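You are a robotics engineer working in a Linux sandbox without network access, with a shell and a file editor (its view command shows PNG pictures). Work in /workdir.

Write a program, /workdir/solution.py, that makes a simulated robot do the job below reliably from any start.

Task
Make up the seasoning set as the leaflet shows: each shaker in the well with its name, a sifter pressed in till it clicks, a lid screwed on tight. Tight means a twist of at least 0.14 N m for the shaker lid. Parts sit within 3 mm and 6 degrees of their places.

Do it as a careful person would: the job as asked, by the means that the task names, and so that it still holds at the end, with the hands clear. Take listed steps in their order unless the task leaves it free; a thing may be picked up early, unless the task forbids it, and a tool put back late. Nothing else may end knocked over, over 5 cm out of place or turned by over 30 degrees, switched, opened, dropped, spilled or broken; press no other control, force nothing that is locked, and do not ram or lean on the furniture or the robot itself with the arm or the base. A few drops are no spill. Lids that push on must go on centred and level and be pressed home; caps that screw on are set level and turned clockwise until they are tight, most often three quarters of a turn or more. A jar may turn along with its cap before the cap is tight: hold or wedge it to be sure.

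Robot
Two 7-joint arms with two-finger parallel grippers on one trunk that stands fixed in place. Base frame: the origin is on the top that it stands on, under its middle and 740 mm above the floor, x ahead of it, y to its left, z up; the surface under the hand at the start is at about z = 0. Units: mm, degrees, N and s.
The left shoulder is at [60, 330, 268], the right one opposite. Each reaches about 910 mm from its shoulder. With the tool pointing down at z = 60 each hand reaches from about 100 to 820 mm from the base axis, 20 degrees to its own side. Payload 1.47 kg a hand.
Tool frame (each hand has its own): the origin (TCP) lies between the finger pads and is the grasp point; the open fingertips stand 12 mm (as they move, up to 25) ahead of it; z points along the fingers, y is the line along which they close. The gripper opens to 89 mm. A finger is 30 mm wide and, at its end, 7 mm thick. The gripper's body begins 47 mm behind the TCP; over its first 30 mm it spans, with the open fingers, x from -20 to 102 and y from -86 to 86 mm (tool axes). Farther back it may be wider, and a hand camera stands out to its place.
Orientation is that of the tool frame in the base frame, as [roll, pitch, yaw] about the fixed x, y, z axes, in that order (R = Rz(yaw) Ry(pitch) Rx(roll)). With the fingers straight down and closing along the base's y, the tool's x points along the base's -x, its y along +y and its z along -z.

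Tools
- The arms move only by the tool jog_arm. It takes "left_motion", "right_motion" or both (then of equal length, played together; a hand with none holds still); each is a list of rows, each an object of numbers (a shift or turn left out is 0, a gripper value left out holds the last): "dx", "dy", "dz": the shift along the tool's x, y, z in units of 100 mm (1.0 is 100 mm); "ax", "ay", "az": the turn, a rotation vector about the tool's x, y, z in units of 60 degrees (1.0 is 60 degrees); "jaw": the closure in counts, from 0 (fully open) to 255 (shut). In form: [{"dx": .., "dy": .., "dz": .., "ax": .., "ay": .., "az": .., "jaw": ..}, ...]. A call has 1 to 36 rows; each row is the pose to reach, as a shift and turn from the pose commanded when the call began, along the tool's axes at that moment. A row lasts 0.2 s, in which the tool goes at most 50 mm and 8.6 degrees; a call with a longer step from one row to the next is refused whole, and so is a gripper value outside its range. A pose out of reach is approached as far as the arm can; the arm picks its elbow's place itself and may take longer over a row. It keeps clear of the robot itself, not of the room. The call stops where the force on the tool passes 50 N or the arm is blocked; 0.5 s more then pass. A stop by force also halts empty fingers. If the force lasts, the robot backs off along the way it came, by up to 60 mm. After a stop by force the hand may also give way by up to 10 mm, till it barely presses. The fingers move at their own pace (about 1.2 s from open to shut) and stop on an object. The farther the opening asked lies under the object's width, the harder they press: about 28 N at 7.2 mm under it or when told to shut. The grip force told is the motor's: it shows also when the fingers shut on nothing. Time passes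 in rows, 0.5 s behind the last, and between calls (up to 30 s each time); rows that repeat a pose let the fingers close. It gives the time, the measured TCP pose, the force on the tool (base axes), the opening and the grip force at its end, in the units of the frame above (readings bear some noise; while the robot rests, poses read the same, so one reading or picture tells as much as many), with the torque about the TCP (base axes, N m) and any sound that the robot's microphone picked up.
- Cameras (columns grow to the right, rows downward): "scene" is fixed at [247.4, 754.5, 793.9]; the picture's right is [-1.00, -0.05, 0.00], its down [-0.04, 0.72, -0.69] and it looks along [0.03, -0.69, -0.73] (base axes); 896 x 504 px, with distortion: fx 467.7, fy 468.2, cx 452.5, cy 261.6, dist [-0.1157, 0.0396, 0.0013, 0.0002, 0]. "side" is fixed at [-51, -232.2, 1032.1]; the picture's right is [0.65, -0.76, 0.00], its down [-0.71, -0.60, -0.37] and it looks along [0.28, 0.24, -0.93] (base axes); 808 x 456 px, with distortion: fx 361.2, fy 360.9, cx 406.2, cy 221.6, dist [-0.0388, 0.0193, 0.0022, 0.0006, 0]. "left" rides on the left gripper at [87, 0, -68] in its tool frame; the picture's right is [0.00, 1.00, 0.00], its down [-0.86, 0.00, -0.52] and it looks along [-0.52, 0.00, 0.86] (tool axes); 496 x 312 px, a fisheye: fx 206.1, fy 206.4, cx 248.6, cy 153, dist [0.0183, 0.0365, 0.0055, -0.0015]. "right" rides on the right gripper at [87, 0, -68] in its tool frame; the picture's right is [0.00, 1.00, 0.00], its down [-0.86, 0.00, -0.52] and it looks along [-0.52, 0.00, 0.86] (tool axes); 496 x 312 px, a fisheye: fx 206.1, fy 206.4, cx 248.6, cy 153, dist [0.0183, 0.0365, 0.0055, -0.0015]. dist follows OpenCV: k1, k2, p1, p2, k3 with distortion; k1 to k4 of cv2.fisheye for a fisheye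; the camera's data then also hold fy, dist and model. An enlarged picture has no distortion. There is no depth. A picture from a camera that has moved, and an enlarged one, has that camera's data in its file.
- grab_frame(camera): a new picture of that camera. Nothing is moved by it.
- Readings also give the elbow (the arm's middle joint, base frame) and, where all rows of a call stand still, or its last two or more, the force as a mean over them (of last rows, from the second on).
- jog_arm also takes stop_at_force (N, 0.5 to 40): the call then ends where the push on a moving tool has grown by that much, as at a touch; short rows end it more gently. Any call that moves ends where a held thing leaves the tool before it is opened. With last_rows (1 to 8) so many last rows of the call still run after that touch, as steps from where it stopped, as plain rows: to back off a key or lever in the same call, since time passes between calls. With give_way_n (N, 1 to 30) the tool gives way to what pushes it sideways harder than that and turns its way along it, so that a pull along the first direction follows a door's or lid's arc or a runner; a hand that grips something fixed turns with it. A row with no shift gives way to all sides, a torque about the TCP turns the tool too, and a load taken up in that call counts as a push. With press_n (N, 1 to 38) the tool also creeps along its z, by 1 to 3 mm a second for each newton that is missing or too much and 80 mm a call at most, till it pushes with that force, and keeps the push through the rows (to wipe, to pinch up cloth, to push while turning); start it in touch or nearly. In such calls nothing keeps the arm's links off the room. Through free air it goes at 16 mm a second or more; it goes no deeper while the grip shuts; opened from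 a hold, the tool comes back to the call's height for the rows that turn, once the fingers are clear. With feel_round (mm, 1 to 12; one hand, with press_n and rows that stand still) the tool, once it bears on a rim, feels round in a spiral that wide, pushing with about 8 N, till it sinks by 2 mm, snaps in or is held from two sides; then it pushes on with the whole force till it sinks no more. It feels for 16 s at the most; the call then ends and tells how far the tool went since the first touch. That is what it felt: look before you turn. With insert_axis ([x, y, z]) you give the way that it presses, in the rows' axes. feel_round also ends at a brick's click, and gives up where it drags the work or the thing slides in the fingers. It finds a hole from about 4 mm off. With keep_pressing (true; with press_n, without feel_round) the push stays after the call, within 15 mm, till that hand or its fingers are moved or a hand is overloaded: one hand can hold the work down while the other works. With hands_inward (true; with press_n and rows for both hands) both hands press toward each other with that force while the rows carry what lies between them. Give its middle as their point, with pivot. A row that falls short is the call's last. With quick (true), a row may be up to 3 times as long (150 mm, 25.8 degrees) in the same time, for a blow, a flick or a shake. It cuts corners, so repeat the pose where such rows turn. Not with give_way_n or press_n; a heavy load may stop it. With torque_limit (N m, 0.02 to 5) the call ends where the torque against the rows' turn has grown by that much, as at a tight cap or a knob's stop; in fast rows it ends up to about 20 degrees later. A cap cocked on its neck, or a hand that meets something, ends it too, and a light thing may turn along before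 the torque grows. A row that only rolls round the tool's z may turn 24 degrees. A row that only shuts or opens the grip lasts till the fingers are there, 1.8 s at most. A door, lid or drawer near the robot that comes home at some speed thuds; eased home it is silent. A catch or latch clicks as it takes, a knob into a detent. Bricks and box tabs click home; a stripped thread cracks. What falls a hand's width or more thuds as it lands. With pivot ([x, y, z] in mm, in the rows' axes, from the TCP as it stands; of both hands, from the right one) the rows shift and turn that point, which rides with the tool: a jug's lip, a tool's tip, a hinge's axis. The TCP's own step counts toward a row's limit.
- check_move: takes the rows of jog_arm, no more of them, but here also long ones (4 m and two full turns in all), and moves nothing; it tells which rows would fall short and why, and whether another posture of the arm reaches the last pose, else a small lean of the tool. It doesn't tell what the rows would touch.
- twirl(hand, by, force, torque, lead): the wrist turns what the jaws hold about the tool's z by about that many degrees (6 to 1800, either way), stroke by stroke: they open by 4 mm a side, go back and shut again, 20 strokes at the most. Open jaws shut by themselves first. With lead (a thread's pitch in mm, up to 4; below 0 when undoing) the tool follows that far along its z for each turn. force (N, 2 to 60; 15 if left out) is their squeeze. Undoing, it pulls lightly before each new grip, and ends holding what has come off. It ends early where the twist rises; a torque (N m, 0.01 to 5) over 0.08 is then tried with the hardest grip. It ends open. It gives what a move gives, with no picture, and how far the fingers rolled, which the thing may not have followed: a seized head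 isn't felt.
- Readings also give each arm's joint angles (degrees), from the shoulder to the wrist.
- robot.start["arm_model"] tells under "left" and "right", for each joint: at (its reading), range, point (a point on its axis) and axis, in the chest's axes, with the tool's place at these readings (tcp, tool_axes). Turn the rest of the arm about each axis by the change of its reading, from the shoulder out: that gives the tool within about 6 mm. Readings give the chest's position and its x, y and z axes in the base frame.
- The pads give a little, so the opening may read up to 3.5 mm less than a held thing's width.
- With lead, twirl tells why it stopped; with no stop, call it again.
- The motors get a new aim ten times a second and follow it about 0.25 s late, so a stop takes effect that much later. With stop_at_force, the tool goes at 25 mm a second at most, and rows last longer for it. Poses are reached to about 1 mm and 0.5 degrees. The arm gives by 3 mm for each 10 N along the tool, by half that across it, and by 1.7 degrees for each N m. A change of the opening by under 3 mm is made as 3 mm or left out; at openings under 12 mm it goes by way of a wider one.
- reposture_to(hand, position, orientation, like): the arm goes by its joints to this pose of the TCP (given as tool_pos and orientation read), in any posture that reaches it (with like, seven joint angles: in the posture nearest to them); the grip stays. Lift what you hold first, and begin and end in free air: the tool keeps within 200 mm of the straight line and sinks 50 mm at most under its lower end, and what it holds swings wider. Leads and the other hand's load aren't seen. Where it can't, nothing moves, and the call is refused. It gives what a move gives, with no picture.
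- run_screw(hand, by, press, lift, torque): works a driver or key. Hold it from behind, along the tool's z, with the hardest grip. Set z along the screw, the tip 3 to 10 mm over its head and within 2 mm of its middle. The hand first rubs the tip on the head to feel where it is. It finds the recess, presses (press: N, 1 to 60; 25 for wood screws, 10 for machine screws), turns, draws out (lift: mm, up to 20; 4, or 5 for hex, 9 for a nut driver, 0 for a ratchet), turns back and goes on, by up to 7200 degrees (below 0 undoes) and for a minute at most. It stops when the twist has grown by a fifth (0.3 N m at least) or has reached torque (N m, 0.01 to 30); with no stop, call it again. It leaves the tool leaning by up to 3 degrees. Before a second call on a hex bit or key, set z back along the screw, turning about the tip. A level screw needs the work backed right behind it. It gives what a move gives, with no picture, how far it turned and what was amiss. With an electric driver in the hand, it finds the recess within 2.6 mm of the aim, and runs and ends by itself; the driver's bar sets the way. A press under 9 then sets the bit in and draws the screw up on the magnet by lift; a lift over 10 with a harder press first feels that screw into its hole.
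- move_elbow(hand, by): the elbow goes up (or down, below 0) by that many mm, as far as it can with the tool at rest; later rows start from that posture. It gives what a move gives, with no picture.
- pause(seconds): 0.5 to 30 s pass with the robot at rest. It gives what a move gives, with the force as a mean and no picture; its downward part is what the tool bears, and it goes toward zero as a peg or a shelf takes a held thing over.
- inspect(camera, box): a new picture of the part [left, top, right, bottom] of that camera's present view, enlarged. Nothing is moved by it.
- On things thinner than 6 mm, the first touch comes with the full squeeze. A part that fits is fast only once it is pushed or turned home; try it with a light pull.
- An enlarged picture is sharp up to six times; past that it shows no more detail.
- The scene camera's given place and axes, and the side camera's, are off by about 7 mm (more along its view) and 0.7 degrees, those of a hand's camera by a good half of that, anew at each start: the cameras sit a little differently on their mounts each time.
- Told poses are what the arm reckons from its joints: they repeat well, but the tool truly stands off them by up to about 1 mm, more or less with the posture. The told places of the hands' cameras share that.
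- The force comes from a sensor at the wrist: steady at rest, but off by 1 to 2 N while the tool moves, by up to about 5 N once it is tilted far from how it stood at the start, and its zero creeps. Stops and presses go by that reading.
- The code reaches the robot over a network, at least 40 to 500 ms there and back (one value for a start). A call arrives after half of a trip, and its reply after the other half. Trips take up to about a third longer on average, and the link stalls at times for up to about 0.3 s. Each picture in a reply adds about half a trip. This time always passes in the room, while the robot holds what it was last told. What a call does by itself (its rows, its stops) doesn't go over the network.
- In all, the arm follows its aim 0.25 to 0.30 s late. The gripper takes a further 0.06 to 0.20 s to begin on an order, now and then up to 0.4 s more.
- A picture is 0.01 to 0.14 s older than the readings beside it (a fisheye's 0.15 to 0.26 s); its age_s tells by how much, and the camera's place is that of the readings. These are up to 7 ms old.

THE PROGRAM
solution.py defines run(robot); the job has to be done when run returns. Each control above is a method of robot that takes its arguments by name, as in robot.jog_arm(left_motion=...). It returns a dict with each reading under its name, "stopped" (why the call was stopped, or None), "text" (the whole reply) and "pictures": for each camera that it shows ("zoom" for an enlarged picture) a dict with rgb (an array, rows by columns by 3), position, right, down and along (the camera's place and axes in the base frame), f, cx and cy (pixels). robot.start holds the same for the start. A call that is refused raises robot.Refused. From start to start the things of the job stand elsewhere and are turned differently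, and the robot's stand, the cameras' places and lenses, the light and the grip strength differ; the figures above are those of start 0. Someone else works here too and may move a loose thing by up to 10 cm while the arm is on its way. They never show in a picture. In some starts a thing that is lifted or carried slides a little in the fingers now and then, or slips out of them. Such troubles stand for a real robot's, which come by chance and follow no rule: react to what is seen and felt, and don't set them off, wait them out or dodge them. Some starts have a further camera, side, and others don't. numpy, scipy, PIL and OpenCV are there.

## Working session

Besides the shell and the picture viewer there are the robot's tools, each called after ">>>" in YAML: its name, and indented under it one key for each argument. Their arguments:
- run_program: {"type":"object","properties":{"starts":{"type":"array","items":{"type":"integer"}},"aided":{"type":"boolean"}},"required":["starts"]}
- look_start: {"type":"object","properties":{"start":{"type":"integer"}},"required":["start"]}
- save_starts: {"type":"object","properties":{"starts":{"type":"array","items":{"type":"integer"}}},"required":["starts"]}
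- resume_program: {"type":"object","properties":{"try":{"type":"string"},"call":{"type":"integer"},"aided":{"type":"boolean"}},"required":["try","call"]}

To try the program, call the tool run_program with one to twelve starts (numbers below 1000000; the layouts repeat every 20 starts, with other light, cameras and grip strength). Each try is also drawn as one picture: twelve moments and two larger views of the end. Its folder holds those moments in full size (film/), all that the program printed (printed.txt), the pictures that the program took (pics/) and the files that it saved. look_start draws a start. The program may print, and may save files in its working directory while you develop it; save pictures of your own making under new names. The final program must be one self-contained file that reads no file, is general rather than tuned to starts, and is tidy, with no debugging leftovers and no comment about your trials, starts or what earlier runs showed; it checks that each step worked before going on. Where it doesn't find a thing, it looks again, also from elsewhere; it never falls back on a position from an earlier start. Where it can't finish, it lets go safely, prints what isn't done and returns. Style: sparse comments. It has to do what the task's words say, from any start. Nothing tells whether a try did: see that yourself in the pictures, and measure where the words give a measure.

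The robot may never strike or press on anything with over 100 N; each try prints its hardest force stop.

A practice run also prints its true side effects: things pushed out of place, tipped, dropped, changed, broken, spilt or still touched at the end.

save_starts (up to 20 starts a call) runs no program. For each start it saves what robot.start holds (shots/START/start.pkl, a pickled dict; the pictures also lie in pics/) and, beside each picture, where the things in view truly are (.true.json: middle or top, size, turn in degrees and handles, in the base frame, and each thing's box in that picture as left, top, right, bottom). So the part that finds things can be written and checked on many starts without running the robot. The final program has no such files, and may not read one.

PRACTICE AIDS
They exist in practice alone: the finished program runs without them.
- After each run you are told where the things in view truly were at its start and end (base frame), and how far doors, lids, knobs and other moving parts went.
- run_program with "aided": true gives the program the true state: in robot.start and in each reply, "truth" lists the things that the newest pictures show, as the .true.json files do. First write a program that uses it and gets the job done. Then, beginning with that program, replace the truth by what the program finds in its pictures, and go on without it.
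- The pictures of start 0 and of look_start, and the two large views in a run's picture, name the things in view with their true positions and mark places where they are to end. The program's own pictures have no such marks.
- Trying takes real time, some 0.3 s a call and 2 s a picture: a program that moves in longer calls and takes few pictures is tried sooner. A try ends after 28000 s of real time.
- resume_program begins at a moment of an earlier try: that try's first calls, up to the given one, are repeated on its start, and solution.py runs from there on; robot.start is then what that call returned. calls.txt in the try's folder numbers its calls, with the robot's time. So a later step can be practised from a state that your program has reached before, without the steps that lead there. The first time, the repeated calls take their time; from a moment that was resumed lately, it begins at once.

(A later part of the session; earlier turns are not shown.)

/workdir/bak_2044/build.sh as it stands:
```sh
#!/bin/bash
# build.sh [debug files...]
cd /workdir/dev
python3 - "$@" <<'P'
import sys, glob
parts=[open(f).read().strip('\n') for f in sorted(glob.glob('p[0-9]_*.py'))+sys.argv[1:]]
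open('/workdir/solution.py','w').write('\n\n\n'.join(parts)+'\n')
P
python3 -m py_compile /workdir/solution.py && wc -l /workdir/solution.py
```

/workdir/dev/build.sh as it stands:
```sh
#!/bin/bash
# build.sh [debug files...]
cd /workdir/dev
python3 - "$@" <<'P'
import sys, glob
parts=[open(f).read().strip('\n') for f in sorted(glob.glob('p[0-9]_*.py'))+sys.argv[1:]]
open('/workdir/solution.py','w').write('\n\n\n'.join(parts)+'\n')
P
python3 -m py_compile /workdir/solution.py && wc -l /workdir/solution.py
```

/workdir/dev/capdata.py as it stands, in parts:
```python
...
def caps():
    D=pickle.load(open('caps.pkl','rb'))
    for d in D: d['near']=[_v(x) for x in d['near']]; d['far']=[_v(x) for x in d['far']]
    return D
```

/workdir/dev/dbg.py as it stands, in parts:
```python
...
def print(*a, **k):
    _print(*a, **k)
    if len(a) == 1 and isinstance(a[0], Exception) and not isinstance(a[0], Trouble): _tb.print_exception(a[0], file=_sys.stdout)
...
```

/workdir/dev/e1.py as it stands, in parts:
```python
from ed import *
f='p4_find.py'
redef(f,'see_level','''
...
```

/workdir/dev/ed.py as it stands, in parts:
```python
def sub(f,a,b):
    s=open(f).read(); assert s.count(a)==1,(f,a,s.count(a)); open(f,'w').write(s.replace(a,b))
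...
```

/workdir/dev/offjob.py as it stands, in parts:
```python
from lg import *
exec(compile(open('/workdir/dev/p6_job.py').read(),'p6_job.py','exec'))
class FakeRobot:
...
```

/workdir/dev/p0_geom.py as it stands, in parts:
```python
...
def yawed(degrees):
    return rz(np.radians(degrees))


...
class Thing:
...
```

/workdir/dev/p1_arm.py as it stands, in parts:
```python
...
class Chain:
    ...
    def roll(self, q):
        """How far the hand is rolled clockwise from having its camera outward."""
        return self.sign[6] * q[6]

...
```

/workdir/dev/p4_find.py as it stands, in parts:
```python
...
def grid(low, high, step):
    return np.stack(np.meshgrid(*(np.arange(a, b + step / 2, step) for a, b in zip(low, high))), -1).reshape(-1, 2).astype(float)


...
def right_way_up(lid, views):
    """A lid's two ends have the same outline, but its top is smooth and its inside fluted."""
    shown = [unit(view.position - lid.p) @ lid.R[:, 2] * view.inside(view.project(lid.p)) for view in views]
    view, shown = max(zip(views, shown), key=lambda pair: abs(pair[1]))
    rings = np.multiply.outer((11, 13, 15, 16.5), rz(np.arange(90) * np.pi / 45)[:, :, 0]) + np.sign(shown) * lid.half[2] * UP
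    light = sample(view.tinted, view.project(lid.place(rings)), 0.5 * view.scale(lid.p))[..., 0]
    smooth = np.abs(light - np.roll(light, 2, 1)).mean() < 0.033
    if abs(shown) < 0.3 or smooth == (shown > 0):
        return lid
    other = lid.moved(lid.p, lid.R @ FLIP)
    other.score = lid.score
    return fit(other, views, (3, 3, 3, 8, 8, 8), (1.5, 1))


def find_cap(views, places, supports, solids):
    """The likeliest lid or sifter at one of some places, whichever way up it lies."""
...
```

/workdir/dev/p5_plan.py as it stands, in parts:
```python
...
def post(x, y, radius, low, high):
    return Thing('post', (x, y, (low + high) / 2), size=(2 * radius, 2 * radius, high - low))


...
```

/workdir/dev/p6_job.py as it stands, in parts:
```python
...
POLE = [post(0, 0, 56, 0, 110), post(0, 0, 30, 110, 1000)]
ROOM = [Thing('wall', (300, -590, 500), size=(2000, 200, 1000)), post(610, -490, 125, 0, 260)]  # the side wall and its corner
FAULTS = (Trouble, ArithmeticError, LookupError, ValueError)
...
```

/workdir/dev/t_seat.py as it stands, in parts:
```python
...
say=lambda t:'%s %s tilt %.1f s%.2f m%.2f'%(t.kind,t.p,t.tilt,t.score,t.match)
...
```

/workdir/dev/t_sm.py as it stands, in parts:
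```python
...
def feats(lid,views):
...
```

```bash
cd /workdir/dev && cat t_sm.py capdata.py ed.py lg.py sm.py; ls /workdir/runs | tail -30
```

```text
from t_seat import *
from capdata import caps
import os
def feats(lid,views):
    out=[]
    for view in views:
        shown=unit(view.position - lid.p) @ lid.R[:, 2]*view.inside(view.project(lid.p))
        rings = np.multiply.outer((11, 13, 15, 16.5), rz(np.arange(90) * np.pi / 45)[:, :, 0]) + np.sign(shown) * lid.half[2] * UP
        light = sample(view.tinted, view.project(lid.place(rings)), 0.5 * view.scale(lid.p))[..., 0]
        a=np.abs(light - np.roll(light, 2, 1)).mean()
        b=np.abs(light - (np.roll(light, 2, 1)+np.roll(light, -2, 1))/2).mean()
        rad=np.multiply.outer(np.arange(2,17.1,1.), rz(np.arange(45) * np.pi / 22.5)[:, :, 0]) + np.sign(shown) * lid.half[2] * UP
        l2=sample(view.tinted, view.project(lid.place(rad)), 0.5 * view.scale(lid.p))[..., 0]
        c=np.abs(l2[1:-1]-(l2[2:]+l2[:-2])/2).mean()
        out.append((round(float(shown),2),round(float(a),3),round(float(b),3),round(float(c),3)))
    return out
if __name__=='__main__':
    D=[]
    for r in sorted(glob.glob('/workdir/runs/01[7-9]_*')+glob.glob('/workdir/runs/02*')):
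        if not os.path.exists(r+'/log.pkl'): continue
        L=getlog(os.path.basename(r)); pk=[e for e in L if e['picture'] is not None and 'examine' in e['where']]
        for a,b in zip(pk[::2],pk[1::2]):
            va,vb=a['view'](),b['view']()
            ls=[t for t in b['truth'] or [] if t['name']=='shaker lid' and np.abs(vb.project(np.array(t['centre']))-248).max()<90 and np.abs(va.project(np.array(t['centre']))-248).max()<90]
            if not ls: continue
            t=ls[0]; p=np.array(t['centre']); sup=[post(*p[:2],60,-10,max(p[2]-10,0) if t['tilt']<5 or t['tilt']>175 else 3)]
            c=find_cap([va,vb],grid(p[:2]-3,p[:2]+3,3),sup,[])
            print(os.path.basename(r),a['k'],'true tilt',t['tilt'],say(c),feats(c,[va,vb]),flush=True)
from lg import *
def _v(x):
    a=FakeArm(x[2]); a.mount=x[1]; return View(x[0],a,89)
def caps():
    D=pickle.load(open('caps.pkl','rb'))
    for d in D: d['near']=[_v(x) for x in d['near']]; d['far']=[_v(x) for x in d['far']]
    return D
def sub(f,a,b):
    s=open(f).read(); assert s.count(a)==1,(f,a,s.count(a)); open(f,'w').write(s.replace(a,b))
def redef(f,name,text,indent=''):
    """replace a def (up to the next def/class/comment block at the same or lower indent)"""
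    import re
    L=open(f).read().split('\n')
    i=[k for k,l in enumerate(L) if l.startswith(indent+'def '+name+'(')]; assert len(i)==1,(name,i)
    i=i[0]; j=i+1
    while j<len(L) and (not L[j].strip() or L[j].startswith(indent+' ')): j+=1
    while not L[j-1].strip(): j-=1
    L[i:j]=text.strip('\n').split('\n') if text else []
    open(f,'w').write('\n'.join(L))
from lib import *
def getlog(run):
    r=glob.glob('/workdir/runs/%s*'%run)[0]
    d=pickle.load(open(r+'/log.pkl','rb'))
    for k,e in enumerate(d['log']): e['k']=k+1
    final={s:[e['mount'] for e in d['log'] if e['side']==s][-1] for s in ('left','right')}
    for e in d['log']:
        if e['picture'] is not None:
            a=FakeArm(e['side']); a.mount=final[e['side']]; e['view']=lambda e=e,a=a: View(e['picture'],a,e['width'])
    return d['log']
def held_of(e):
    k,p,R=e['load']; return Thing(k,e['p']+e['R']@p,e['R']@R)
def true_near(e,kind,p):
    c=[t for t in (e['truth'] or []) if t['name'].endswith({'lid':'shaker lid'}.get(kind,kind))]
    return min(c,key=lambda t:np.linalg.norm(t['centre']-p)) if c else None
def label(img,s):
    cv2.putText(img,s,(5,22),0,0.7,(255,255,0),2); return img
import sys,glob,re
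for r in sorted(glob.glob('/workdir/runs/%s*'%sys.argv[1])):
    print('=====',r)
    for l in open(r+'/printed.txt'):
        if re.match(r'#\d+ t\d+ cpu[\d.]+ (gauge_load|gauge_seat|survey)|   felt|  (block|leaflet|shaker board|lid board)|   #\d+ insert/(press_sifter|screw_lid)',l): continue
        if re.match(r'#\d+ t\d+ cpu[\d.]+ take.*slant 0 |#\d+ t\d+ cpu[\d.]+ examine.*tilt 0.0 ',l) and len(sys.argv)<3: continue
        if re.match(r'  (shaker|sifter|lid) .*m[\d.]+$',l.rstrip()) and len(sys.argv)<3: continue
        print(l.rstrip()[:190])
008_start112
009_start114
009_start115
009_start116
009_start117
009_start118
009_start119
010_start108
011_start108
012_start3
013_start0
013_start13
013_start3
014_start3
015_start3
016_start3
017_start0
017_start13
017_start14
017_start3
018_start16
018_start2
018_start8
018_start9
019_start1
019_start5
020_start201
020_start205
020_start212
020_start213
```

```bash
cd /workdir/dev && cat t_flip.py; cat > t_sm2.py <<'E'
from t_sm import *
D=caps()
print(len(D), D[0].keys())
for d in D:
    t=d['truth'] if 'truth' in d else d['t']
    if 'lid' not in t['name']: continue
    p=np.array(t['centre']); sup=[post(*p[:2],60,-10,max(p[2]-10,0) if t['tilt']<5 or t['tilt']>175 else 3)]
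    c=find_cap(d['near'],grid(p[:2]-3,p[:2]+3,3),sup,[])
    if t['tilt']>5: print('true tilt',t['tilt'],say(c),feats(c,d['near']),flush=True)
E
timeout 500 python3 t_sm2.py
```

```text
from stray import *
from capdata import caps
RING=np.array([r*rz(np.arange(90)*np.pi/45)[:,:,0] for r in (11,13,15,16.5)])
def rough(lid,v):
    end=np.sign((v.position-lid.p)@lid.R[:,2]); pts=lid.place(RING+UP*10*end)
    px=v.project(pts); s=v.scale(lid.p)
    a=sample(v.tinted,px,0.5*s)[...,0]
    d=np.abs(a-np.roll(a,2,1)); 
    return unit(v.position-lid.p)@lid.R[:,2], np.nanmean(d), np.nanpercentile(d,85), np.nanmean(np.abs(a-sample(v.tinted,px,3*s)[...,0]))
rng=np.random.default_rng(0)
for i,d in enumerate(caps()):
    kind=d['t']['name'].split()[-1]; c=np.array(d['t']['centre'])
    if kind!='lid': continue
    turns=turns_of((0,90),(25,45),(50,30),(90,15),(130,30),(155,45),(180,360))
    F=find_strays(kind,d['near'],grid(c[:2]-9,c[:2]+9,3),(0,10,30) if c[2]>28 else (0,10),2,turns)
    t=max(F,key=lambda t:t.score+t.match)
    print(i,d['t']['tilt'],'%.0f'%t.tilt,' | '.join('%.2f: %.3f %.3f %.3f'%rough(t,v) for v in d['near']))
73 dict_keys(['run', 't', 'near', 'far'])
true tilt 180 lid [285.79 -84.73  10.19] tilt 179.4 s1.20 m0.78 [(-0.86, 0.064, 0.043, 0.016), (-0.86, 0.055, 0.039, 0.015)]
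true tilt 180 lid [62.49 34.46  9.34] tilt 178.3 s1.21 m0.71 [(-0.6, 0.066, 0.045, 0.037), (-0.59, 0.079, 0.055, 0.034)]
true tilt 131 lid [190.79  78.72  26.7 ] tilt 154.1 s0.54 m0.45 [(-0.87, 0.122, 0.08, 0.031), (-0.61, 0.083, 0.054, 0.019)]
true tilt 180 lid [298.04 106.01  11.09] tilt 179.6 s1.25 m0.77 [(-0.85, 0.09, 0.058, 0.028), (-0.84, 0.079, 0.049, 0.023)]
true tilt 180 lid [176.53 115.19  10.83] tilt 179.1 s1.16 m0.80 [(-0.87, 0.058, 0.043, 0.015), (-0.86, 0.046, 0.034, 0.013)]
true tilt 90 lid [279.63 -33.54  20.27] tilt 89.6 s1.20 m0.86 [(-0.51, 0.072, 0.055, 0.037), (-0.06, 0.038, 0.03, 0.015)]
true tilt 90 lid [238.24 276.25  21.67] tilt 90.7 s0.81 m0.61 [(-0.31, 0.104, 0.075, 0.05), (0.4, 0.02, 0.008, 0.005)]
true tilt 20 lid [ 220.19 -322.45   17.02] tilt 20.0 s1.04 m0.79 [(0.8, 0.008, 0.002, 0.001), (0.63, 0.003, 0.002, 0.001)]
true tilt 24 lid [286.     2.4   18.29] tilt 24.2 s1.05 m0.76 [(0.62, 0.016, 0.006, 0.003), (0.92, 0.025, 0.011, 0.005)]
true tilt 20 lid [ 343.6  -204.41   16.87] tilt 20.0 s1.11 m0.84 [(0.91, 0.009, 0.002, 0.001), (0.94, 0.013, 0.004, 0.002)]
true tilt 20 lid [ 183.96 -234.87   17.24] tilt 20.0 s1.16 m0.86 [(0.8, 0.006, 0.003, 0.002), (0.61, 0.004, 0.003, 0.002)]
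true tilt 20 lid [ 347.44 -285.14   18.25] tilt 20.6 s1.13 m0.85 [(0.64, 0.007, 0.005, 0.003), (0.88, 0.006, 0.005, 0.003)]
true tilt 17 lid [ 162.39 -273.4    16.66] tilt 17.2 s1.12 m0.85 [(0.37, 0.011, 0.004, 0.002), (0.56, 0.007, 0.004, 0.003)]
true tilt 21 lid [ 203.08 -194.21   18.03] tilt 20.6 s1.17 m0.88 [(0.81, 0.005, 0.002, 0.001), (0.64, 0.005, 0.003, 0.001)]
```

```bash
cd /workdir/dev && cp -r /workdir/dev /workdir/bak_2240 2>/dev/null; python3 - <<'E'
from ed import *
sub('p4_find.py',"smooth = np.abs(light - np.roll(light, 2, 1)).mean() < 0.033","smooth = np.abs(light - (np.roll(light, 2, 1) + np.roll(light, -2, 1)) / 2).mean() < 0.02")
sub('p6_job.py',"ROOM = [Thing('wall', (300, -590, 500), size=(2000, 200, 1000)), post(610, -490, 125, 0, 260)]  # the side wall and its corner",
"ROOM = [Thing('wall', (300, -590, 500), size=(2000, 200, 1000)), Thing('corner', (620, -507, 130), yawed(45), (340, 300, 260))]")
E
cat offjob.py t_seat.py | head -60; du -sh /workdir/bak_2240 /workdir/runs; df -h /workdir | tail -1
```

```text
from lg import *
exec(compile(open('/workdir/dev/p6_job.py').read(),'p6_job.py','exec'))
class FakeRobot:
    class Refused(Exception): pass
    def __init__(s,run): s.start=pickle.load(open(glob.glob('/workdir/runs/%s*'%run)[0]+'/log.pkl','rb'))['start']
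def job_of(run,block,leaflet,boards=(),shakers=4):
    j=Job(FakeRobot(run)); j.block=Thing('block',(*block[:2],15),yawed(block[2])); j.wells={s:k for k,s in enumerate(SPICES)}
    l=Thing('leaflet',(*leaflet[:2],132.3),yawed(leaflet[2])@rv([-27,0,0])); b=yawed(l.yaw)
    j.unseen=[l,Thing('wall', l.p + b @ (0, 200, 0), b, (2000, 200, 2000))]
    j.boards=[Thing(k,(x,y,5),yawed(a)) for k,x,y,a in boards]
    for s in SPICES[:shakers]: j.stacks[s]=['shaker']
    return j
from offjob import *
def state(run,k):
    D=pickle.load(open(glob.glob('/workdir/runs/%s*'%run)[0]+'/log.pkl','rb')); s=[s for s in D['states'] if s['k']<=k][-1]
    j=Job(FakeRobot(run)); T=lambda t: Thing(t[0],t[1],t[2],t[3],t[4])
    j.block=T(s['block']); j.wells=s['wells']; j.stacks=s['stacks']
    for n in ('loose','boards','unseen'): setattr(j,n,[T(t) for t in s[n]])
    j.left.readings.update(s['readings']); j.failures=s['failures']; j.setbacks=s['setbacks']
    for a,l in zip(j.arms,s['loads']): a.load=l and T(l)
    return j
say=lambda t:'%s %s tilt %.1f s%.2f m%.2f'%(t.kind,t.p,t.tilt,t.score,t.match)
if __name__=='__main__':
  ims=[]
  for run,ks in (('019_start1',(495,498)),('019_start5',(379,382))):
    L=getlog(run); j=state(run,ks[0]); views=[L[k-1]['view']() for k in ks]; part=j.on_seat('garlic','sifter')
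    supports=[post(*part.p[:2], 60, -10, part.p[2] - part.half[2])]
    c=find_cap(views, grid(part.p[:2] - 18, part.p[:2] + 18, 3), supports, j.fixtures); print(say(c))
    s=settle_cap(part,views); print('  from seat',say(s)); print('  level',[say(see_level(j.seat('garlic','sifter'),v,6)) for v in views], [say(see_level(Thing('neck',at_height(part.p,82)),v,6)) for v in views])
    ims+=[draw(v,[c]) for v in views]
  L=getlog('019_start1'); j=state('019_start1',210)
  pk=[e for e in L[205:222] if e['picture'] is not None]; print([e['k'] for e in pk])
  views=[e['view']() for e in pk[:2]]
  f=find_shakers(views, grid((301-16,292.7-16),(301+16,292.7+16), 8), 3, j.boards+[j.block]); print([say(t) for t in f])
  ims+=[draw(v,f[:1]) for v in views]
  mont(ims,3,496)
126M	/workdir/bak_2240
4.5G	/workdir/runs
/dev/vda        252G  6.3G   75G   8% /
```

```bash
cd /workdir/dev && ./build.sh dbg.py && nproc
```

```text
1725 /workdir/solution.py
2
```

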